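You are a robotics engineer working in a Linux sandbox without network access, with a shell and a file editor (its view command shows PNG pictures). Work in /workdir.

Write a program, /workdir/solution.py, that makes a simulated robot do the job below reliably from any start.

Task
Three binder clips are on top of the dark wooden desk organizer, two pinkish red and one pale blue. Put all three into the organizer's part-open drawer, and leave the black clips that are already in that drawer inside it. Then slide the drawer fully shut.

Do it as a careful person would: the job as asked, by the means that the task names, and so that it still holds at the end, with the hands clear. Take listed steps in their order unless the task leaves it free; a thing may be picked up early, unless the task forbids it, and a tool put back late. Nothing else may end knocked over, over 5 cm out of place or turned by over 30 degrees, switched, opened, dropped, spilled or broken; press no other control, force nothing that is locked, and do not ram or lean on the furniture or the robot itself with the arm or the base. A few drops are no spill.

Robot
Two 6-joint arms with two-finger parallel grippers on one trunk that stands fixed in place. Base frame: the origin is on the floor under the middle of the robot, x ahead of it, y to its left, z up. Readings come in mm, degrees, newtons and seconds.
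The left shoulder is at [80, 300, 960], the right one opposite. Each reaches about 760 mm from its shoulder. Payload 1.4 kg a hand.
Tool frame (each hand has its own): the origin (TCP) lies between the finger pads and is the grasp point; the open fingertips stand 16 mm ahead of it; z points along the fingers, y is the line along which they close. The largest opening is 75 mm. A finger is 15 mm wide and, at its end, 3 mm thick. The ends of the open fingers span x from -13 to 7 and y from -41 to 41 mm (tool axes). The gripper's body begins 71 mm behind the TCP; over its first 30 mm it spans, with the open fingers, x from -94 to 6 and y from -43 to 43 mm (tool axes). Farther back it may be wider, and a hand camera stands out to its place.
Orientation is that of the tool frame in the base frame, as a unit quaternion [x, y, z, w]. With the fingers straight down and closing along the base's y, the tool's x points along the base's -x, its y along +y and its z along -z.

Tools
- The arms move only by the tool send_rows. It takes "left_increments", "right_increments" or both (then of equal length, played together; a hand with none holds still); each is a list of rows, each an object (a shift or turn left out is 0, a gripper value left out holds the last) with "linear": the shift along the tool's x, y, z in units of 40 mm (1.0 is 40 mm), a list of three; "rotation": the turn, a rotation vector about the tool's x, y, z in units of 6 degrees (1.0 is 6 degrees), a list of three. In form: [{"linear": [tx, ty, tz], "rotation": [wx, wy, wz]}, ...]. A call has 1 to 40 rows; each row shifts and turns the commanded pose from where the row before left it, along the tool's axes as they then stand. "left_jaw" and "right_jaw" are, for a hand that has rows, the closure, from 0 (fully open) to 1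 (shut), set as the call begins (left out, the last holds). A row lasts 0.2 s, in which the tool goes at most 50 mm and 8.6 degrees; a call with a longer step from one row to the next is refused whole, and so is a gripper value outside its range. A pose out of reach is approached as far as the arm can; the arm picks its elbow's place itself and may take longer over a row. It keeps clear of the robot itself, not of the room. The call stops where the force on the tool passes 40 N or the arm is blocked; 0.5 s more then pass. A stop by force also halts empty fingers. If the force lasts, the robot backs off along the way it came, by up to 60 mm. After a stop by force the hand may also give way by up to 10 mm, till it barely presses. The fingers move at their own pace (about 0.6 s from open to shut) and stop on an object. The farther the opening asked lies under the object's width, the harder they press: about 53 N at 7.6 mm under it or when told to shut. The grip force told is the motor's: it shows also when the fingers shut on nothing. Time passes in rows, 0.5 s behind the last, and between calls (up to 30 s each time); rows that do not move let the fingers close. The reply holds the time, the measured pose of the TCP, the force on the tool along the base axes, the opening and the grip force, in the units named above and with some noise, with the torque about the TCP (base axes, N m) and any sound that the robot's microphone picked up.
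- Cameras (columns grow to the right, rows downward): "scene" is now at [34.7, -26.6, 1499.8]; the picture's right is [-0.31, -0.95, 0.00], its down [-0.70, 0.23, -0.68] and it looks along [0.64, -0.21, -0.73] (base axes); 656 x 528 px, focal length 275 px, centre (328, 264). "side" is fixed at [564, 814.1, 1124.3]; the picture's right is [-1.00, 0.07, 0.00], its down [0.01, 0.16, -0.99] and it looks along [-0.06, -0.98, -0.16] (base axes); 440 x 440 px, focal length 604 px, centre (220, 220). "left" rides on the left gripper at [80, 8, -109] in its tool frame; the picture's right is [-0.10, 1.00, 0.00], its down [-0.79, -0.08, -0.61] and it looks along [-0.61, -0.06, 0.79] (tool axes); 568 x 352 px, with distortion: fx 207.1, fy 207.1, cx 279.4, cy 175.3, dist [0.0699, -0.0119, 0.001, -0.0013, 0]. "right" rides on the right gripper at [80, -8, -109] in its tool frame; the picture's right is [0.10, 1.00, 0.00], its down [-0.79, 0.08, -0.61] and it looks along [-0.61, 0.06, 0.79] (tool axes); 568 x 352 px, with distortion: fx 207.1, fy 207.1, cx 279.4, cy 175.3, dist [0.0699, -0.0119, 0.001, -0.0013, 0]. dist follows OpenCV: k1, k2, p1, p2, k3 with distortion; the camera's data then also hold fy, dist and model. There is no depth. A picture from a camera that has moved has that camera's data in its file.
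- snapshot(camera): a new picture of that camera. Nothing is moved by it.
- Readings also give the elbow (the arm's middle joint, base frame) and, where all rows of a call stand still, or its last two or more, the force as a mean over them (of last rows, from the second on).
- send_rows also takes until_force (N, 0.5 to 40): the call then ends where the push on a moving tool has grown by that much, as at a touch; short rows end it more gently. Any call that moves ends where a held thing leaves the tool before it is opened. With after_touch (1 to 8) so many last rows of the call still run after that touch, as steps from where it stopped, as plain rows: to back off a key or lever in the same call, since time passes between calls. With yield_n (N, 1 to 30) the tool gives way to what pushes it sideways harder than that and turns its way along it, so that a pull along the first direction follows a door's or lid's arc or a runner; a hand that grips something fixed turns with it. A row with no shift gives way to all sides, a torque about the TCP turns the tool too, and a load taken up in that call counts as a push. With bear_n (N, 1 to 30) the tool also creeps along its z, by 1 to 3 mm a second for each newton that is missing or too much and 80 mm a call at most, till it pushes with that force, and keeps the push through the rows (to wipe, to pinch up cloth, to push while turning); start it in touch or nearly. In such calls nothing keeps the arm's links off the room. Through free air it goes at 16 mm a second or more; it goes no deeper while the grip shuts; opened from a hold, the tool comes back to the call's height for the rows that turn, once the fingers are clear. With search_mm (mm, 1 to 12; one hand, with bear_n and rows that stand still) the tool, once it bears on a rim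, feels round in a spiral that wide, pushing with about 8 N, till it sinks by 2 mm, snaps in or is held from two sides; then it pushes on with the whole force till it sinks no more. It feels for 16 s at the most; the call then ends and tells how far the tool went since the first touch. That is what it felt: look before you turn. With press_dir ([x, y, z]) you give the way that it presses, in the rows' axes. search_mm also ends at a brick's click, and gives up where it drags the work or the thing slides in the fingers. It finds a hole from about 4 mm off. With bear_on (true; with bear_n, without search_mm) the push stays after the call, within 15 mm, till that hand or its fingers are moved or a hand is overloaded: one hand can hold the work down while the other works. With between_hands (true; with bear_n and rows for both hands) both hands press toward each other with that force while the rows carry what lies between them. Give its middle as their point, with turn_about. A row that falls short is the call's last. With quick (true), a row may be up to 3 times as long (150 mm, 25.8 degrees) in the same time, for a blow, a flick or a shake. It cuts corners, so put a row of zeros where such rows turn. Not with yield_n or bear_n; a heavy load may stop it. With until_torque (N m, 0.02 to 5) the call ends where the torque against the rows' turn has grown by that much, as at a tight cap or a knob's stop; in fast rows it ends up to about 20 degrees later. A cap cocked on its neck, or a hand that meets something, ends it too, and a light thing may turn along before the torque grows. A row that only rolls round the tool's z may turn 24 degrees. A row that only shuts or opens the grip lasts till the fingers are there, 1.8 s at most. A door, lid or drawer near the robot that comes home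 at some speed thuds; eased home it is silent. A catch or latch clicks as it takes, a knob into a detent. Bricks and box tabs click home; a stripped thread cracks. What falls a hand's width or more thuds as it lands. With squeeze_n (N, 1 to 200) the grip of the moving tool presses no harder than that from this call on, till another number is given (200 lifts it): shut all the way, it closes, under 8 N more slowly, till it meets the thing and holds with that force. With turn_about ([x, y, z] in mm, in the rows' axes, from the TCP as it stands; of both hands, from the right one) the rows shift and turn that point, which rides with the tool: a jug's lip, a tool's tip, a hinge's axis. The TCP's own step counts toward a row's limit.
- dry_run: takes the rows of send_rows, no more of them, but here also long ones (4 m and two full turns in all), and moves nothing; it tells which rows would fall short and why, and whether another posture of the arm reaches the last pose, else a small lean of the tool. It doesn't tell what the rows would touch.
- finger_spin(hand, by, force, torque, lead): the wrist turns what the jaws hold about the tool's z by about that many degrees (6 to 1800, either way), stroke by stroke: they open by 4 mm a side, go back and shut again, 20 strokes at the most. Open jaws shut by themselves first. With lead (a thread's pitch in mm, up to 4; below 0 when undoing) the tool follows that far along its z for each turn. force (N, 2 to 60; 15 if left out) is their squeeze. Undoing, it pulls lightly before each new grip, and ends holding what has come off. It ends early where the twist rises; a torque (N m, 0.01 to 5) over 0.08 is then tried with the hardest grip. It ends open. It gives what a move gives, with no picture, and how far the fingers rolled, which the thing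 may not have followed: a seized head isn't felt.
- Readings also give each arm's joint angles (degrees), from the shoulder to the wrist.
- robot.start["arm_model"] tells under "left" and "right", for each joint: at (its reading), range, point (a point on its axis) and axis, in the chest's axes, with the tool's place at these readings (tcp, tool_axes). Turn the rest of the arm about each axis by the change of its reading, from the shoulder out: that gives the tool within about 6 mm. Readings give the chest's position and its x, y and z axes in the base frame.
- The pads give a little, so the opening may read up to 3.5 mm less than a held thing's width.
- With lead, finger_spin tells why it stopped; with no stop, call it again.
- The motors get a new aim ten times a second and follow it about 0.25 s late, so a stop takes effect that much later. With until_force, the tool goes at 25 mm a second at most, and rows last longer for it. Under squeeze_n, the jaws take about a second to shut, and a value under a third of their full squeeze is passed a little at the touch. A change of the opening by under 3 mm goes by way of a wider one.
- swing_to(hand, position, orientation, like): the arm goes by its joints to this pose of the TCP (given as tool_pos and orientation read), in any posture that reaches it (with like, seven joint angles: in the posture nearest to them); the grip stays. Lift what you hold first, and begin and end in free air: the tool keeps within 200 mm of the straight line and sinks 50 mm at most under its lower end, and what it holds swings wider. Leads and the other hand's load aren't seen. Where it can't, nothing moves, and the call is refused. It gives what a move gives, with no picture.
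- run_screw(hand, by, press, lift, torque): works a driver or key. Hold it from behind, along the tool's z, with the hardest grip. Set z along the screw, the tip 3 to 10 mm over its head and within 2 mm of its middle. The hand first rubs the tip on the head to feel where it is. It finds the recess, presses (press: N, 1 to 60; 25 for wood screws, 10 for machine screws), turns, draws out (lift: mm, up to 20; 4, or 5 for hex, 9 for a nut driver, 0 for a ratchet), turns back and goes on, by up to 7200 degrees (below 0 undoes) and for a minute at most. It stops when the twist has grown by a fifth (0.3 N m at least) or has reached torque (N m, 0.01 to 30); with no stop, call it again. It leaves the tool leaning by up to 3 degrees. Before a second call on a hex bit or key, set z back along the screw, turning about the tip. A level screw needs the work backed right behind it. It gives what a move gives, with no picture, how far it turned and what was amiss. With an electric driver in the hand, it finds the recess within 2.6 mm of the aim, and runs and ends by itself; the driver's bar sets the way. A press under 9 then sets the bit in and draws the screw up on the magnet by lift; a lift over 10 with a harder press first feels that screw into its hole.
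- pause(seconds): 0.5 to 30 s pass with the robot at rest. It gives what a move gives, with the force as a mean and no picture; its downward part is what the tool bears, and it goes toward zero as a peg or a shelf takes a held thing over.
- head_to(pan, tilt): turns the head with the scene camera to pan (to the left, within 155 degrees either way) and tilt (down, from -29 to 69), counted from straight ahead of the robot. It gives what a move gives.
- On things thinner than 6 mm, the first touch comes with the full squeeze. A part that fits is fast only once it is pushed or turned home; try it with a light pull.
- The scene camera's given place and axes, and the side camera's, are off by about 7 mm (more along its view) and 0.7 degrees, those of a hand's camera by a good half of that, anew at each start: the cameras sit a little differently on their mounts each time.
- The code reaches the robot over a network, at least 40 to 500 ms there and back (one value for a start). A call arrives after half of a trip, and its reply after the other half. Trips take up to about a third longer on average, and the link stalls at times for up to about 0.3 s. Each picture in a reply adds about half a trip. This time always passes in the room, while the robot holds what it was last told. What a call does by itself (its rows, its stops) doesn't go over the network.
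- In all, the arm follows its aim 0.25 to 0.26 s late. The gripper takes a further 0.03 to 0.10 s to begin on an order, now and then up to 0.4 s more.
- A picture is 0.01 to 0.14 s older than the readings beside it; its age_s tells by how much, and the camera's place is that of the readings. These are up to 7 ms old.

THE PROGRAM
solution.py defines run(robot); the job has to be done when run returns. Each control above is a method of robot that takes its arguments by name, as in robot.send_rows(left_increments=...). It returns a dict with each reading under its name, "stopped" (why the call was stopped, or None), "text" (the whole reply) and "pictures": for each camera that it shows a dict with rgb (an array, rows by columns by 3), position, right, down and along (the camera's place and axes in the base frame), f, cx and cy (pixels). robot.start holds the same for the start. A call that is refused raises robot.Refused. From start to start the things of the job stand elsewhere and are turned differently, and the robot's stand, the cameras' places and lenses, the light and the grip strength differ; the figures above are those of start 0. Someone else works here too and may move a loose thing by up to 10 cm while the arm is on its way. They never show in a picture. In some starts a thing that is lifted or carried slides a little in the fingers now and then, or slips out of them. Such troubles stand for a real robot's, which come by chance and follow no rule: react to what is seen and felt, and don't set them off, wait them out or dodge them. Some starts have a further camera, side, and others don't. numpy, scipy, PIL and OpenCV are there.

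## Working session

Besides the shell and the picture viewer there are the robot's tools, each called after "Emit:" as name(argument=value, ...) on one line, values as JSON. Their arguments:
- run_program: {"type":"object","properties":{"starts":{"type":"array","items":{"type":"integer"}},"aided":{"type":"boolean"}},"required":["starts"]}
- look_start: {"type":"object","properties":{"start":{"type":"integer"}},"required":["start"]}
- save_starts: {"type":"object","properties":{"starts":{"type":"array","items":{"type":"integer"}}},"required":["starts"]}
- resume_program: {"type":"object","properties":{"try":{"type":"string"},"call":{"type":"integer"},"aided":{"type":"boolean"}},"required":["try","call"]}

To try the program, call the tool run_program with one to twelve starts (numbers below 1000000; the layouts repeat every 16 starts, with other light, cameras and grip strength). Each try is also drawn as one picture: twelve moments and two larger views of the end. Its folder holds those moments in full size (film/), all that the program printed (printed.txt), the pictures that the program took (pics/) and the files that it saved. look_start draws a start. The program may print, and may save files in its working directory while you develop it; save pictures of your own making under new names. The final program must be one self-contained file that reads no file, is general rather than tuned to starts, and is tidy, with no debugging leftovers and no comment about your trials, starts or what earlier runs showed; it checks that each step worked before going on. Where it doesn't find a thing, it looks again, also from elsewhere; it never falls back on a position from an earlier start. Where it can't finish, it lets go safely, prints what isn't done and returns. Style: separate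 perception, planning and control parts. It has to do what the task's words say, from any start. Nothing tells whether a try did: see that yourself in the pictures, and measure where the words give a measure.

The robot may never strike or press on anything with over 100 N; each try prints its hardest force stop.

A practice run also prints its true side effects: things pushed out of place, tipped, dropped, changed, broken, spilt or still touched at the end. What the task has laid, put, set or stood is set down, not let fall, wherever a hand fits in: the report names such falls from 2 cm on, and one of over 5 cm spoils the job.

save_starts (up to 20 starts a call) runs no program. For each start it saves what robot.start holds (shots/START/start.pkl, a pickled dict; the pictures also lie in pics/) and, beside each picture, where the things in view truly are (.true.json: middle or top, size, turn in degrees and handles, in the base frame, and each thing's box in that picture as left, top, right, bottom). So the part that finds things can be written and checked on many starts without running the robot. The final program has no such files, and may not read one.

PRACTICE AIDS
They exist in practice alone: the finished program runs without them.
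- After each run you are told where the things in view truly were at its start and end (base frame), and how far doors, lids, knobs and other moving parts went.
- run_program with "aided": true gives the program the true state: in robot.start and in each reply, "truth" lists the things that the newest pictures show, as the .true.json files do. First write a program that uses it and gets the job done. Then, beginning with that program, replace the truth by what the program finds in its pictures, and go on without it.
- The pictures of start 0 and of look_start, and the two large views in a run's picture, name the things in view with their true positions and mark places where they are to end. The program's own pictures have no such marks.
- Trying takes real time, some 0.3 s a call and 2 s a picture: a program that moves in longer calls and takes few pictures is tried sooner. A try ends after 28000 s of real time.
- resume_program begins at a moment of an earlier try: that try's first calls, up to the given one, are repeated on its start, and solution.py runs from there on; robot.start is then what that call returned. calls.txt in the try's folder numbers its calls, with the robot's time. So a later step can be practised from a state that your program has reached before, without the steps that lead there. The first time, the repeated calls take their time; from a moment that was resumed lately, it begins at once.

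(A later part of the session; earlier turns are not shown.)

```bash
cd /workdir && cat src/b_zlinkage.py src/e_things.py
```

```text
class Linkage:
    """An arm's links, for tool poses in the given frame."""

    UPPER, FORE, FORE_BEND, WRIST, SHOULDER_OUT = 264.0, 252.2, 13.8, 74.0, 20.0
    TOOL = np.array([44.0, 0.0, 166.3])
    LOW = np.array([-120.0, -80, 14, -85, 8, -113])
    HIGH = np.array([120.0, 112, 168, 85, 172, 113])

    def __init__(self, start, side, frame):
        points = np.array(start["arm_model"][side]["point"])
        chest = Pose(start["chest position"], np.array(start["chest axes"]).T)
        self.root = frame.inverse() @ chest @ Pose((*points[0, :2], points[1, 2]))

    def solve(self, pose):
        """Joint angles, the stretch left in the arm, and the joints' points and axes."""
        tool = self.root.inverse() @ pose
        wrist, x, z = tool.p - tool.R @ self.TOOL, tool.R[..., 0], tool.R[..., 2]
        out = unit(wrist * [1, 1, 0])
        across = np.cross(UP, out)
        pitch = np.arctan2((z * out).sum(-1), -z[..., 2])[..., None]
        link, ahead = np.sin(pitch) * out - np.cos(pitch) * UP, np.cos(pitch) * out + np.sin(pitch) * UP
        shoulder, knuckle = self.SHOULDER_OUT * out, wrist - self.WRIST * link
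        span = np.linalg.norm(knuckle - shoulder, axis=-1)

        def corner(a, b, opposite):
            return np.arccos(np.clip((a * a + b * b - opposite ** 2) / (2 * a * b), -1, 1))

        rise = np.arctan2(knuckle[..., 2], ((knuckle - shoulder) * out).sum(-1)) + corner(self.UPPER, span, self.FORE)
        elbow = shoulder + self.UPPER * (np.cos(rise)[..., None] * out + np.sin(rise)[..., None] * UP)
        lean = 90 - np.degrees(rise)
        bend = np.degrees(corner(self.UPPER, self.FORE, span)) - self.FORE_BEND
        joints = np.stack([np.degrees(np.arctan2(out[..., 1], out[..., 0])), lean, 180 - bend,
                           bend - lean - np.degrees(pitch[..., 0]),
                           np.degrees(np.arccos(np.clip((z * across).sum(-1), -1, 1))),
                           np.degrees(np.arctan2((x * np.cross(ahead, z)).sum(-1), -(x * ahead).sum(-1)))], -1)
        points = np.stack([0 * out, shoulder, elbow, knuckle, wrist, wrist], -2)
        axes = np.stack([0 * out + UP, across, across, across, -ahead, z], -2)
        return joints, self.UPPER + self.FORE - span, self.root(points), axes @ self.root.R.T

    def joints(self, pose):
        return self.solve(pose)[0]

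    def pose(self, joints):
        """The tool's pose at the joint angles."""
        swivel, lean, elbow, nod, wag, roll = np.moveaxis(np.radians(joints), -1, 0)[..., None]
        out = np.cos(swivel) * [1, 0, 0] + np.sin(swivel) * [0, 1, 0]

        def toward(from_up):
            return np.sin(from_up) * out + np.cos(from_up) * UP

        link, ahead = toward(lean + elbow + nod), toward(lean + elbow + nod - np.pi / 2)
        wrist = (self.SHOULDER_OUT * out + self.UPPER * toward(lean) + self.WRIST * link
                 + self.FORE * toward(lean + elbow - np.radians(self.FORE_BEND)))
        z = np.cos(wag) * np.cross(UP, out) + np.sin(wag) * link
        x = np.sin(roll) * np.cross(ahead, z) - np.cos(roll) * ahead
        return self.root @ Pose(wrist, np.stack([x, np.cross(z, x), z], -1)) @ Pose(self.TOOL)

    def spare(self, pose):
        """How much room is left to the nearest limit, in mm of stretch or degrees of a joint."""
        joints, stretch, _, _ = self.solve(pose)
        inside = np.minimum(joints - self.LOW, self.HIGH - joints)
        inside[..., 2] = self.HIGH[2] - joints[..., 2]
        return np.minimum(stretch, 2 * inside.min(-1))




# ======================================================================================
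# Perception: the loose things
# ======================================================================================

def likeness(rgb, colour):
    """How well each pixel has the colour, from 0 to 1."""
    logs = np.log(rgb + 3)
    warm, cool, bright = logs[..., 0] - logs[..., 1], logs[..., 2] - logs[..., 1], logs.max(-1)
    if colour == "red":
        margins = [(warm + cool - np.interp(bright, (3.8, 4.6, 5.4), (0.85, 0.52, 0.1))) / 0.3,
                   (warm - cool - 0.4) / 0.2, (0.15 - cool) / 0.15, (bright - 3.8) / 0.3]
    elif colour == "blue":
        margins = [(cool - warm + np.interp(bright, (3.4, 4.4), (0.0, 0.14))) / 0.2,
                   (0.75 - cool - warm) / 0.15]
    elif colour == "navy":
        margins = [(cool - warm) / 0.2]
    elif colour == "black":
        around = np.log(cv2.medianBlur(rgb.max(-1).astype(np.uint8), 61) + 3.0)
        margins = [np.maximum((cool - warm + 1.3) / 0.5, (around - bright - 0.38) / 0.25), (4.8 - bright) / 0.4]
    else:
        margins = [(0.36 - warm) / 0.12, (warm - cool + 0.05) / 0.15, (cool + 0.5) / 0.15]
    return np.clip(0.5 + np.min(margins, 0), 0, 1).astype(np.float32)


def facing_axes(eye, spots):
    """Two axes across the line of sight to each spot."""
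    sight = unit(spots - eye)
    across = unit(np.cross(sight, UP + [1e-3, 0, 0]))
    return np.stack([across, np.cross(sight, across)], -2)


class Patch:
    """The part of a picture around a spot, resampled as if the camera looked straight at it."""

    HALF = 40
    RING = cv2.getStructuringElement(cv2.MORPH_ELLIPSE, (11, 11))

    def __init__(self, view, kind, spot, level, solids):
        self.kind, self.spot, self.level, self.eye = kind, spot, level, view.pose.p
        self.scale = max(kind.size[0], 41) / 41
        self.axes = facing_axes(self.eye, spot)
        self.distance = np.linalg.norm(spot - self.eye)
        self.blur = self.distance / view.focal[0] / self.scale
        side = steps(-self.HALF, self.HALF, 1)
        points = spot + self.scale * grid(side, side)[:, ::-1] @ self.axes
        rays, pixels = unit(points - self.eye), view.pixels(points)
        reach = np.minimum(first_hit(solids, self.eye, rays)[1], self.distance)
        hidden = (reach < self.distance - 12 * self.scale) & (self.eye[2] + reach * rays[:, 2] > level + 3)
        shape = (len(side), len(side))
        self.valid = cv2.erode((view.shows(pixels) & ~hidden).reshape(shape).astype(np.float32), np.ones((3, 3)))
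        rgb = view.sample(view.rgb, pixels).reshape(*shape, 3)
        self.like = likeness(cv2.GaussianBlur(rgb, (0, 0), 0.4 * self.blur), kind.colour) * self.valid
        self.grey = np.log(rgb.mean(-1) + 25)

    def flat(self, points):
        """Where points lie in the patch."""
        offsets = points - self.eye
        depth = offsets @ (self.spot - self.eye) / self.distance ** 2
        return offsets @ self.axes.T / depth[..., None] / self.scale + self.HALF

    def pose(self, rest, x):
        """The thing in one of its rests, shifted by x[:2] and turned by x[2]."""
        return Pose((*(self.spot[:2] + x[:2]), self.level), turn(UP * x[2])) @ rest

    def masks(self, pose):
        """The thing's silhouette, and the same with a rim around it."""
        fine = np.zeros(3 * np.array(self.like.shape), np.uint8)
        hull = cv2.convexHull(np.rint((3 * self.flat(pose(self.kind.corners)) + 1) * 8).astype(np.int32))
        cv2.fillConvexPoly(fine, hull, 255, shift=3)
        body = cv2.resize(fine, self.like.shape, interpolation=cv2.INTER_AREA).astype(np.float32) / 255
        return body, cv2.dilate(body, self.RING)

    def overlap(self, pose, weigh=lambda image, mask: (image * mask).sum()):
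        """How well the silhouette and the coloured area agree, from 0 to 1."""
        body, rimmed = self.masks(pose)
        inside = weigh(self.like, body)
        return inside / (weigh(0.85 * self.valid + 0.15, body) + weigh(self.like, rimmed) - inside + 1)

    def wire_evidence(self, pose):
        """How plainly thin lines show where the thing has its wires, from 0 to 1."""
        ends = self.flat(pose(self.kind.wires.reshape(-1, 3))).reshape(-1, 2, 2)
        across = unit(ends[:, 1] - ends[:, 0])[:, ::-1] * [1, -1]
        points = np.linspace(ends[:, 0], ends[:, 1], 7, axis=1)[:, 1:-1]

        def at(image, aside):
            spots = points + aside * across[:, None]
            return map_coordinates(image, [spots[..., 1], spots[..., 0]], order=1, mode="nearest")

        width = max(1.8, 1.6 * self.blur)
        lines = []
        for aside in steps(-2, 2, 0.5):
            sides = np.array([at(self.grey, aside) - at(self.grey, aside + side) for side in (-width, width)])
            lines.append(np.maximum(sides.min(0), -sides.max(0)).clip(0, 0.25))
        free = at(self.valid * (1 - cv2.dilate(self.masks(pose)[0], np.ones((5, 5)))), 0)
        return float((np.array(lines) * free).sum(-1).max(0).sum() / 0.25 / (free.sum() + 6))

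    def rough_fits(self, rest, turns):
        """For the thing in this rest, the turns and shifts at which it best covers the coloured area."""
        fits = []
        for angle in turns:
            pose = self.pose(rest, np.array([0, 0, angle]))
            overlaps = self.overlap(pose, lambda image, mask: cv2.filter2D(image, -1, mask, borderType=cv2.BORDER_CONSTANT))
            near = overlaps[self.HALF - 18:self.HALF + 19, self.HALF - 18:self.HALF + 19]
            shift = np.array(np.unravel_index(near.argmax(), near.shape))[::-1] - 18
            slopes = self.flat(self.spot + np.eye(3)[:2]) - self.HALF
            fits.append((near.max(), np.r_[np.linalg.solve(slopes.T, shift), angle]))
        scores = np.array([score for score, _ in fits])
        peaks = np.flatnonzero((scores >= np.roll(scores, 1)) & (scores >= np.roll(scores, -1)))
        return [(scores[k], rest, fits[k][1]) for k in peaks]

    def fit(self):
        """The thing's likeliest pose, how well it agrees with the picture, and how much of it shows."""
        rough = [fit for k, rest in enumerate(self.kind.rests)
                 for fit in self.rough_fits(rest, steps(0, 345, 15) if k else steps(0, 165, 15))]
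        best = max(score for score, _, _ in rough)
        results = []
        for score, rest, x in rough:
            if score >= min(best, max((0.75 if rest is self.kind.rests[0] else 0.88) * best, 0.4)):
                simplex = x + np.vstack([np.zeros(3), np.diag([1.5 * self.scale, 1.5 * self.scale, 8])])
                found = minimize(lambda x: -self.overlap(self.pose(rest, x)), x, method="Nelder-Mead",
                                 options={"initial_simplex": simplex, "xatol": 0.4, "fatol": 2e-3})
                pose = self.pose(rest, found.x)
                merit = -found.fun + 0.25 * self.wire_evidence(pose) + 0.08 * (rest is self.kind.rests[0])
                results.append((merit, pose, -found.fun))
        _, pose, overlap = max(results, key=lambda result: result[0])
        body = self.masks(pose)[0]
        return pose, overlap, (body * self.valid).sum() / (body.sum() + 1)


def unhidden(view, spots, solids, margin):
    """Which of the spots the picture shows."""
    offsets = spots - view.pose.p
    free = first_hit(solids, view.pose.p, unit(offsets))[1] > np.linalg.norm(offsets, axis=1) - margin
    return free & (offsets @ view.pose.R[:, 2] > 30) & view.shows(view.pixels(spots), 4)


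def find_things(view, kind, ground, solids):
    """The things of a kind that rest on the ground (points on level surfaces) among the solids."""
    length, rise = kind.size[0], 0.3 * kind.size[2]
    spots = ground + rise * UP
    spots = spots[unhidden(view, spots, solids, 3)]
    like = view.likeness(kind.colour)
    circle = np.c_[np.cos(np.arange(12) * np.pi / 6), np.sin(np.arange(12) * np.pi / 6)]
    around = circle @ facing_axes(view.pose.p, spots)
    near, wide, far = (view.nearest(like, view.pixels(spots[:, None] + share * length * around)).mean(1)
                       for share in (0.1, 0.3, 0.7))
    response = near + 0.3 * wide - 1.3 * far
    things = []
    for _ in range(kind.count + 3):
        if not len(spots) or response.max() < 0.4:
            break
        spot = spots[response.argmax()]
        response[np.linalg.norm(spots - spot, axis=1) < 0.6 * length] = 0
        pose, overlap, shown = Patch(view, kind, spot, spot[2] - rise, solids).fit()
        distance = np.linalg.norm(spot - view.pose.p)
        steepness = np.clip(2 * (view.pose.p[2] - spot[2]) / distance, 0.1, 1)
        thing = Thing(kind, pose, (0.8 + distance / 300) / ((overlap * shown) ** 2 * steepness + 1e-3))
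        level = ground[np.abs(ground[:, 2] + rise - spot[2]) < 1]
        grounded = np.linalg.norm((level - thing.middle)[:, :2], axis=1).min() < 4
        if grounded and overlap > 0.6 and thing.doubt < (7 if kind is CASE else 11):
            things.append(thing)
    things.sort(key=lambda thing: thing.doubt)
    sights = [unit(thing.middle - view.pose.p) for thing in things]
    return [thing for k, thing in enumerate(things)
            if all(np.linalg.norm(np.cross(other.middle - view.pose.p, sights[k])) > 12 for other in things[:k])]


def fit_clip(view, clip, spread):
    """A nearby clip's pose from the edges of its silhouette, whose size tells the distance; and the support.

    The spread is how far the clip may be off in shift and turn, in the organizer's axes."""
    camera, body = view.pose.inverse(), [Solid(clip.kind.corners, "grey", part="loose")]

    def place(x):
        return {"loose": camera @ clip.pose.nudged(x)}

    marks = outline_marks(view, body, place(np.zeros(6)), 2.5)
    sight = unit(clip.middle - view.pose.p)
    shifts = grid(steps(-12, 12, 3), steps(-10, 10, 1), steps(-14, 14, 1)) @ [sight, *facing_axes(view.pose.p, clip.middle)]
    pixels = view.project(place(np.zeros(6))["loose"](marks.points) + (shifts @ view.pose.R)[:, None])
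    inside, outside = pixels - 1.5 * marks.normals, pixels + 1.5 * marks.normals
    edges = np.tanh(np.linalg.norm(view.nearest(view.tint, outside) - view.nearest(view.tint, inside), axis=-1) / 25)
    scores = (edges * view.nearest(view.likeness(clip.kind.colour), inside - marks.normals)).mean(1)
    x = np.r_[shifts[(scores - 0.01 * ((shifts / spread[:3]) ** 2).sum(1)).argmax()], 0, 0, 0]
    fit = fit_outline(view, body, place, np.zeros(6), np.diag(np.square(spread)), x, reaches=(3, 2, 1.5), spacing=1.5)
    return clip.pose.nudged(fit.x), min(fit.support(), 1.5 * scores.max())


def find_hat(view, ground):
    """A box around the knitted hat, which is blue too, as far as it lies on the ground."""
    width = int(42 * view.focal[0] / np.linalg.norm(view.pose.p)) | 1
    blue = (likeness(cv2.GaussianBlur(view.rgb, (0, 0), 1.0), "navy") > 0.5).astype(np.uint8)
    broad = cv2.morphologyEx(blue, cv2.MORPH_OPEN, cv2.getStructuringElement(cv2.MORPH_ELLIPSE, (width, width)))
    under = ground[view.nearest(broad, view.pixels(ground + 8 * UP)) > 0]
    if not len(under):
        return []
    return [Solid.box((under[:, 0].min() - 16, 170), (under[:, 1].min() - 14, under[:, 1].max() + 14), (0, 85), "grey", 5)]


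class Scene:
    """What is known of the organizer and of the things on it and in it."""

    def __init__(self, organizer, opening):
        self.organizer, self.opening = organizer, opening
        self.hat, self.things = [], []

    def of(self, *kinds):
        return [thing for thing in self.things if thing.kind in kinds]

    def furniture(self, opening=None):
        drawer = slid(self.opening if opening is None else opening)
        return [solid.placed(drawer) if solid.part == "drawer" else solid for solid in ORGANIZER] + self.hat

    def obstacles(self, but=None):
        return self.furniture() + OUT_OF_BOUNDS + [thing.solid() for thing in self.things if thing is not but]

    def top(self):
        points = grid(steps(-92, 92, 4), steps(-304, 304, 4), [0])
        for hat in self.hat:
            points = points[hat.gap(points + 10 * UP) > 0]
        return points

    def floor(self):
        return grid(steps(DRAWER_X[0] + 3, DRAWER_X[1] - 3, 4) - self.opening,
                    DRAWER_Y + steps(-124, 124, 4), [FLOOR_Z])

    def ground(self, kind):
        """Points of the surfaces on which a thing of the kind can have come to rest."""
        if kind in (CASE, BLACK):
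            return self.top() if kind is CASE else self.floor()
        desk = grid(steps(-162, 90, 4), steps(-10, 420, 4), [DESK_Z])
        lids = [case.pose(grid(steps(-72, 72, 4), steps(-20, 20, 4), [CASE.size[2]])) for case in self.of(CASE)]
        return np.vstack([self.top(), self.floor(), desk[(desk[:, 0] < -90) | (desk[:, 1] > 312)], *lids])

    def drawer_spots(self):
        """Places on the drawer's floor that the top doesn't cover."""
        front = DRAWER_X[0] - self.opening + 18
        return grid(steps(front, max(-TOP_X - 5, front), 4), DRAWER_Y + steps(-105, 105, 10), [FLOOR_Z])

    def top_spots(self):
        return grid(steps(-60, 20, 20), steps(0, 240, 20), [0])

    def sheltered(self, places):
        """Which of the places lie well above the top or the open drawer."""
        x, y = places[:, 0], places[:, 1]
        over_drawer = (x > DRAWER_X[0] - self.opening) & (x < 0) & (np.abs(y - DRAWER_Y) < DRAWER_HALF - 10)
        return over_drawer | (np.abs(x) < TOP_X - 15) & (np.abs(y) < TOP_Y - 20)

    def in_drawer(self, thing):
        x, y, z = thing.middle
        return x + self.opening > DRAWER_X[0] - 5 and abs(y - DRAWER_Y) < DRAWER_HALF + 3 and z < WALL_Z

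    def forget(self, thing):
        self.things = [other for other in self.things if other is not thing]

    def believed(self, kind):
        """The best seen things of the kind, no more than there are."""
        return sorted(self.of(kind), key=lambda thing: thing.doubt)[:kind.count]

    def all_found(self):
        return all(len(self.believed(kind)) == kind.count for kind in COLOURED)

    def outside(self):
        return [clip for kind in COLOURED for clip in self.believed(kind) if not self.in_drawer(clip)]

    def update(self, view, kinds):
        """Takes in what the picture shows of the kinds: new, moved and missing things. Gives those seen."""
        seen = []
        for kind in kinds:
            solids = self.furniture() + [case.solid() for case in self.of(CASE) if kind is not CASE]
            unmatched = self.of(kind)
            for found in find_things(view, kind, self.ground(kind), solids)[:1 if kind is CASE else None]:
                misses = [np.linalg.norm(thing.middle - found.middle) for thing in unmatched]
                if min(misses, default=np.inf) < 0.55 * kind.size[0] + found.doubt:
                    seen.append(unmatched.pop(int(np.argmin(misses))))
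                    if found.doubt < max(1.25 * seen[-1].doubt, 0.4 * min(misses)):
                        seen[-1].pose, seen[-1].doubt = found.pose, found.doubt
                else:
                    seen.append(found)
                    self.things.append(found)
            for thing in unmatched:
                if self.plainly_gone(view, thing):
                    self.forget(thing)
        return seen

    def plainly_gone(self, view, thing):
        """Whether the thing's place is in full view and lacks its colour."""
        inner = thing.pose(0.6 * thing.kind.corners + 0.4 * thing.kind.corners.mean(0))
        others = self.furniture() + [other.solid() for other in self.things if other is not thing]
        if unhidden(view, inner, others, 3).mean() < 0.8:
            return False
        return view.nearest(view.likeness(thing.kind.colour), view.pixels(inner)).mean() < 0.3
```

```bash
cd /workdir && cat src/f_planning.py
```

```text
# ======================================================================================
# Planning
# ======================================================================================

LEAST_SPARE, LEAST_CLEARANCE, AMPLE_CLEARANCE = 12.0, 2.0, 14.0
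TILTS = steps(20, 65, 5)
RELEASE_PLAY = 12.0
RELAY_COST = 5.0


def clearance(poses, checks, thinning=1, ample=AMPLE_CLEARANCE):
    """For each of a row of poses, how near it comes to anything, up to an ample distance.

    Each check is a set of points that the pose carries and the solids that these must clear."""
    least = np.full(len(poses), ample)
    for points, solids in checks:
        world = poses(points[::thinning]).reshape(-1, 3)
        gaps = np.full(len(world), ample)
        for solid in solids:
            low, high = solid.corners.min(0) - solid.radius - ample, solid.corners.max(0) + solid.radius + ample
            near = np.flatnonzero(world[:, 2] < high[2])
            for axis in (0, 1):
                near = near[(world[near, axis] > low[axis]) & (world[near, axis] < high[axis])]
            gaps[near] = np.minimum(gaps[near], solid.gap(world[near]))
        least = np.minimum(least, gaps.reshape(len(poses), -1).min(1))
    return least


def tightness(gaps):
    """The cost of passing things so closely."""
    return ((AMPLE_CLEARANCE - gaps) / 6) ** 2 + 10 * np.maximum(LEAST_CLEARANCE - gaps, 0)


def refined(bounds, exact, batch):
    """Exact costs of the candidates whose lower bounds leave them a chance, and inf for the others."""
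    totals, order = np.full(len(bounds), np.inf), np.argsort(bounds)
    for first in range(0, len(order), batch):
        chosen = order[first:first + batch]
        chosen = chosen[bounds[chosen] < totals.min() + 0.5]
        if not len(chosen):
            break
        totals[chosen] = exact(chosen)
    return totals


def heading_of(direction):
    return np.degrees(np.arctan2(direction[..., 1], direction[..., 0]))


def backed(pose, height, back=0.3):
    """The pose raised by the height and drawn back toward the wrist by a share of that."""
    return pose.shifted(height * (UP - back * unit((pose.R[..., 2] - pose.R[..., 0]) * [1, 1, 0])))


def as_held(tool, clip):
    """The clip in the tool's frame once the closing fingers have squared and centred it."""
    held = tool.inverse() @ clip.pose
    axis = held.R[:, np.abs(held.R[1]).argmax()]
    held = Pose(R=turn(np.degrees(np.cross(axis * np.sign(axis[1]), (0, 1, 0))))) @ held
    return Thing(clip.kind, held.shifted(held((0, 0, clip.kind.size[2] / 2)) * [0, -1, 0]))


def holds(clip):
    """The ways to hold a clip: its axis along which the fingers close, its width there, the height
    on it that they pinch, the place along the tool's z that they pinch it with, and a cost."""
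    if clip.pose.R[2, 2] > 0.9:
        return [(1, 19.0, 30, 5, 0.0), (1, 19.0, 32, 10, 0.8), (0, 16.0, 32, 10, 0.8)]
    ways = [(0, clip.kind.size[0], 7, 9, 0.0), (1, 19.0, 30, 9, 0.3), (2, 35.5, 18, 9, 0.7)]
    return [way for way in ways if abs(clip.pose.R[2, way[0]]) < 0.5]


@dataclass
class Grasp:
    hold: tuple
    tool: Pose
    gap: float
    width: float
    cost: float


@dataclass
class Transfer:
    """One hand's way of taking a clip and setting it down on one of the spots."""
    side: str
    clip: Thing
    grasp: Grasp
    spots: np.ndarray
    setting: Pose
    cost: float


class Planner:
    """Finds poses and routes for one hand that it can reach and that keep it clear of things."""

    def __init__(self, scene, calibration, camera):
        self.scene, self.calibration, self.camera = scene, calibration, camera
        self.linkage = calibration.linkage
        self.shoulder = self.linkage.root.p

    def spare(self, poses):
        return self.linkage.spare(self.calibration.reading(poses, rounds=1))

    def strain(self, poses):
        """The cost of working near the arm's limits at the poses and just above them."""
        spare = np.minimum(self.spare(poses), self.spare(backed(poses, 40)))
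        return np.where(spare < LEAST_SPARE, np.inf, (np.maximum(40 - spare, 0) / 22) ** 2)

    def within_reach(self, pose):
        """The pose, drawn toward the shoulder as far as need be."""
        poses = Pose(pose.p + steps(0, 250, 5)[:, None] * unit((self.shoulder - pose.p) * [1, 1, 0]), [pose.R] * 51)
        return poses[int(np.minimum(self.spare(poses), 25).argmax())]

    def checks(self, gap, solids, load=None, level=-np.inf):
        """What the hand must clear, and what its load must clear above the level that it rests on."""
        checks = [(hand_points(gap, self.camera), solids)]
        if load is not None:
            walls = [solid for solid in solids if solid.corners[:, 2].max() + solid.radius > level + 1]
            checks.append((load.pose(load.kind.hull_points()), walls))
        return checks

    def cheapest(self, poses, costs, checks):
        """The costs of the poses with strain and tightness added; inf for those that have no chance."""
        def exact(chosen):
            totals = costs[chosen] + self.strain(poses[chosen])
            fit = np.isfinite(totals)
            if fit.any():
                gaps = clearance(poses[chosen[fit]], checks)
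                totals[fit] += np.where(gaps < LEAST_CLEARANCE, np.inf, tightness(gaps))
            return totals

        gaps = clearance(poses, checks, thinning=15)
        return refined(np.where(gaps < LEAST_CLEARANCE, np.inf, costs + tightness(gaps)), exact, 250)

    def grasps(self, clip, solids, near=None):
        """The best grasp for each way of holding the clip, best first; near is a tool pose to keep to."""
        found = []
        for hold in holds(clip):
            axis, width, height, depth, extra = hold
            closing = clip.pose.R[:, axis]
            side, askew, tilt = grid((-90, 90), steps(-20, 20, 5), steps(20, 65, 2.5)).T
            axes = tool_axes(heading_of(closing) + side + askew, tilt)
            poses = Pose(clip.pose((0, 0, height)) - axes @ ((depth - 19) / 3, 0, depth), axes)
            gap = min(OPEN_GAP, clip.kind.size[axis] + 28)
            poses = poses.shifted(np.maximum(clip.level + 4 - poses(finger_tips(gap))[..., 2].min(1), 0)[:, None] * UP)
            costs = extra + (askew / 13) ** 2 + ((tilt - 33) / 20) ** 2
            if near is not None:
                costs += np.minimum(near.way_to(poses) / 60, 3)
            costs = self.cheapest(poses, costs, self.checks(gap, solids) + self.checks(width, solids))
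            if np.isfinite(costs.min()):
                found.append(Grasp(hold, poses[costs.argmin()], gap, width, costs.min()))
        return sorted(found, key=lambda grasp: grasp.cost)

    def settings(self, load, gap, spots, solids, preference):
        """Tool poses that set the load down on the spots, best first, with their costs.

        The preference gives a cost for each of a row of tool poses."""
        headings = 3 * round(heading_of(spots.mean(0) - self.shoulder) / 3) + steps(-45, 45, 9)
        heading, tilt, spot, fall = grid(headings, TILTS, np.arange(len(spots)), (3, 8, 13)).T
        turned = Pose(np.zeros((len(tilt), 3)), tool_axes(heading, tilt))
        clips = turned @ load.pose
        corners = np.vstack([load.kind.corners, load.kind.wires.reshape(-1, 3)])
        foot = np.c_[clips(corners.mean(0)[None])[:, 0, :2], clips(corners)[..., 2].min(1)]
        poses = turned.shifted(spots[spot.astype(int)] - foot + fall[:, None] * UP)
        aslant = np.degrees(np.arccos(np.abs(clips.R[:, 2]).max(1).clip(0, 1)))
        poses, costs = poses[aslant < 28], ((aslant / 14) ** 2 + (fall - 3) / 4)[aslant < 28]
        if len(costs):
            costs = self.cheapest(poses, costs + preference(poses), self.checks(gap, solids, load, spots[0, 2]))
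        order = np.argsort(costs)[:np.isfinite(costs).sum()]
        return poses[order], costs[order]

    def push(self):
        """The pose at which the shut fingers have just shut the drawer, from beside its knob."""
        heading, tilt, aside, height = grid(steps(-20, 20, 10), steps(50, 70, 5), (-40, -30, 30, 40), (-46, -52)).T
        turned = Pose(np.zeros((len(tilt), 3)), tool_axes(heading, tilt))
        tips = turned(finger_tips(0))
        foremost = tips[np.arange(len(tips)), tips[..., 0].argmax(1)]
        poses = turned.shifted(np.c_[0 * aside + FRONT_X, DRAWER_Y + aside, height] - foremost)
        costs = (heading / 15) ** 2 + ((tilt - 60) / 15) ** 2 + self.strain(poses.shifted((-self.scene.opening - 25, 0, 0)))
        solids = [solid for solid in self.scene.furniture(0) if solid.part == "body"] + OUT_OF_BOUNDS
        costs = self.cheapest(poses, costs, self.checks(0, solids))
        if not np.isfinite(costs.min()):
            raise Trouble("the drawer's front is out of reach")
        return poses[costs.argmin()]


class Router:
    """Finds a hand's way: up from its start, across by its joints, and down to its goal."""

    HEIGHTS, BACKS = steps(0, 150, 7.5), np.array([0, 0.15, 0.3, 0.45, 0.65, 0.9])
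    STOPS = np.array([0, 2, 4, 6, 8, 10, 12, 15, 20])
    DETOURS = np.array([(-80, 0, 0), (-40, 0, 0), (30, 0, 0), (60, 0, 0), (-40, 0, 50)])

    def __init__(self, planner, checks, laden):
        self.planner, self.checks, self.laden = planner, checks, laden
        self.calibration, self.linkage = planner.calibration, planner.linkage

    def toll(self, poses, thinning=1):
        """The cost of a mm of way at each pose. A load is kept low and over surfaces that would catch it."""
        toll = 0.004 + tightness(clearance(poses, self.checks, thinning)) / 30
        if self.laden:
            toll += 0.05 * ~self.planner.scene.sheltered(poses.p) + 0.0003 * np.maximum(poses.p[:, 2] - 30, 0)
        return toll

    def climbs(self, pose):
        """For each stop height the cheapest climb from the pose (a row of poses), and its cost."""
        back, height = grid(self.BACKS, self.HEIGHTS).T
        poses = backed(Pose.row([pose] * len(back)), height[:, None], back[:, None])
        tolls = np.where(self.planner.spare(poses) < 6, np.inf, self.toll(poses) * self.HEIGHTS[1] * np.hypot(1, back))
        costs = np.where(height > 0, tolls, 0).reshape(len(self.BACKS), -1).cumsum(1)[:, self.STOPS]
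        firsts = costs.argmin(0) * len(self.HEIGHTS)
        return [poses[first:first + stop + 1] for first, stop in zip(firsts, self.STOPS)], costs.min(0)

    def climb(self, pose, height):
        """The cheapest climb from the pose by the height, or as far as the arm reaches."""
        paths, costs = self.climbs(pose)
        return paths[np.flatnonzero(np.isfinite(costs) & (self.HEIGHTS[self.STOPS] <= height))[-1]]

    def joints(self, poses):
        return self.linkage.joints(self.calibration.reading(poses, rounds=3))

    def sweep(self, knots, count):
        """Poses along the moves through each set of three knots (joint angles), count for each half."""
        shares = np.arange(count)[:, None] / count
        joints = np.concatenate([knots[:, k, None] * (1 - shares) + knots[:, k + 1, None] * shares for k in (0, 1)]
                                + [knots[:, 2:]], 1)
        return self.calibration.true(self.linkage.pose(joints.reshape(-1, 6)))

    def sweep_costs(self, knots, count, thinning):
        poses = self.sweep(knots, count)
        lengths = np.r_[poses[:-1].way_to(poses[1:]), 0].reshape(len(knots), -1)[:, :-1]
        tolls = self.toll(poses, thinning).reshape(len(knots), -1)
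        return (lengths * (tolls[:, 1:] + tolls[:, :-1]) / 2).sum(1)

    def route(self, start, goal, short):
        """The way as a dense row of poses; it ends on the descent, so much higher than the goal."""
        (ups, up_costs), (downs, down_costs) = self.climbs(start), self.climbs(goal)
        last = int(min(short, self.HEIGHTS[self.STOPS[np.isfinite(down_costs)].max()]) / self.HEIGHTS[1])
        down_costs[self.STOPS < last] = np.inf
        up, down = grid(np.flatnonzero(np.isfinite(up_costs)), np.flatnonzero(np.isfinite(down_costs))).astype(int).T
        tops, ends = Pose.row([ups[k][-1] for k in up]), Pose.row([downs[k][-1] for k in down])
        middles = tops.nudged(tops.twist_to(ends) / 2)
        first, final = self.joints(tops), self.joints(ends)
        knots, costs = [np.stack([first, (first + final) / 2, final], 1)], [up_costs[up] + down_costs[down]]
        for detour in self.DETOURS if start.way_to(goal) > 120 else []:
            vias = middles.shifted(detour)
            knots.append(np.stack([first, self.joints(vias), final], 1))
            costs.append(np.where(self.planner.spare(vias) < 6, np.inf, costs[0] + 0.2))
        knots, costs = np.concatenate(knots), np.concatenate(costs)
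        best = refined(costs + self.sweep_costs(knots, 5, 9),
                       lambda chosen: costs[chosen] + self.sweep_costs(knots[chosen], 14, 1), 12).argmin()
        climb, descent = ups[up[best % len(up)]], downs[down[best % len(up)]]
        path = Pose.row([climb, self.sweep(knots[best][None], 60), descent[last:][::-1]])
        ends = clearance(Pose.row([start, goal]), self.checks)
        if clearance(path, self.checks).min() < min(ends.min(), LEAST_CLEARANCE) - 3:
            raise Trouble("there is no free way for the hand")
        return path

    def paced(self, path):
        """The path thinned to one pose a row, with shorter steps where there is little room and at its end."""
        path = Pose.row([path[0], path])
        along = np.r_[0, np.cumsum(path[:-1].way_to(path[1:]))]
        strides = np.interp(clearance(path, self.checks, 2, ample=35.0), (4, 14, 35), (6, 13, 30))
        strides = (strides + 0.3 * np.abs(along - along[:, None])).min(1)
        stops = [along[-1]]
        while stops[-1] > 0:
            stops.append(stops[-1] - min(np.interp(stops[-1], along, strides), 1 + 0.45 * (along[-1] - stops[-1])))
        places = np.interp(stops[-2::-1] or stops, along, np.arange(len(path)))
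        before = np.minimum(places.astype(int), len(path) - 2)
        return path[before].nudged((places - before)[:, None] * path[before].twist_to(path[before + 1]))


def ways_to_drawer(side, planner, clip, solids):
    """The hand's transfers of the clip straight into the drawer, whose far end it uses first."""
    spots = planner.scene.drawer_spots()
    far_end = DRAWER_Y - DRAWER_HALF
    for grasp in planner.grasps(clip, solids):
        poses, costs = planner.settings(as_held(grasp.tool, clip), grasp.width + RELEASE_PLAY, spots, solids,
                                        lambda tools: (tools.p[:, 1] - far_end) / 200)
        if len(costs):
            yield Transfer(side, clip, grasp, spots, poses[0], grasp.cost + costs[0])


def ways_to_other_hand(side, planner, taker, clip, solids):
    """The hand's transfers of the clip to a place on the top from which the taker can fetch it."""
    spots = grid(steps(-65, -20, 15), steps(0, 90, 15), [0])
    for grasp in planner.grasps(clip, solids):
        load = as_held(grasp.tool, clip)

        def handiness(tools):
            askew = wrap(heading_of(tools.R[..., 1]) - heading_of(tools.p - taker.shoulder), 90)
            return np.linalg.norm((tools.p - taker.shoulder)[:, :2], axis=1) / 25 + (askew / 20) ** 2

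        poses, costs = planner.settings(load, grasp.width + RELEASE_PLAY, spots, solids, handiness)
        for tool, cost in list(zip(poses, costs - handiness(poses)))[:40:8]:
            for onward in taker.grasps(at_rest(tool, load, 0), solids)[:1]:
                yield Transfer(side, clip, grasp, spots, tool, grasp.cost + cost + onward.cost + RELAY_COST)


def at_rest(tool, load, level):
    """The load as it comes to rest on the level when the tool lets go of it."""
    pose = tool @ load.pose
    upmost = pose.R[:, np.abs(pose.R[2]).argmax()]
    rested = Thing(load.kind, Pose(pose.p, turn(np.degrees(np.cross(upmost * np.sign(upmost[2]), UP))) @ pose.R))
    return replace(rested, pose=rested.pose.shifted((level - rested.level) * UP))


def choose_transfer(scene, planners, clips):
    """The best transfer for the clip that is easiest to grasp among those that have one."""
    def ease(clip):
        return min([grasp.cost for planner in planners.values()
                    for grasp in planner.grasps(clip, scene.obstacles(clip))], default=np.inf)

    for clip in sorted(clips, key=ease):
        solids = scene.obstacles(clip)
        ways = [way for side, planner in planners.items() for way in ways_to_drawer(side, planner, clip, solids)]
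        if min([way.cost for way in ways], default=np.inf) > RELAY_COST + 1:
            ways += ways_to_other_hand("left", planners["left"], planners["right"], clip, solids)
        if ways:
            return min(ways, key=lambda way: way.cost)
    raise Trouble("no hand has a way to move the clips that are left")
```

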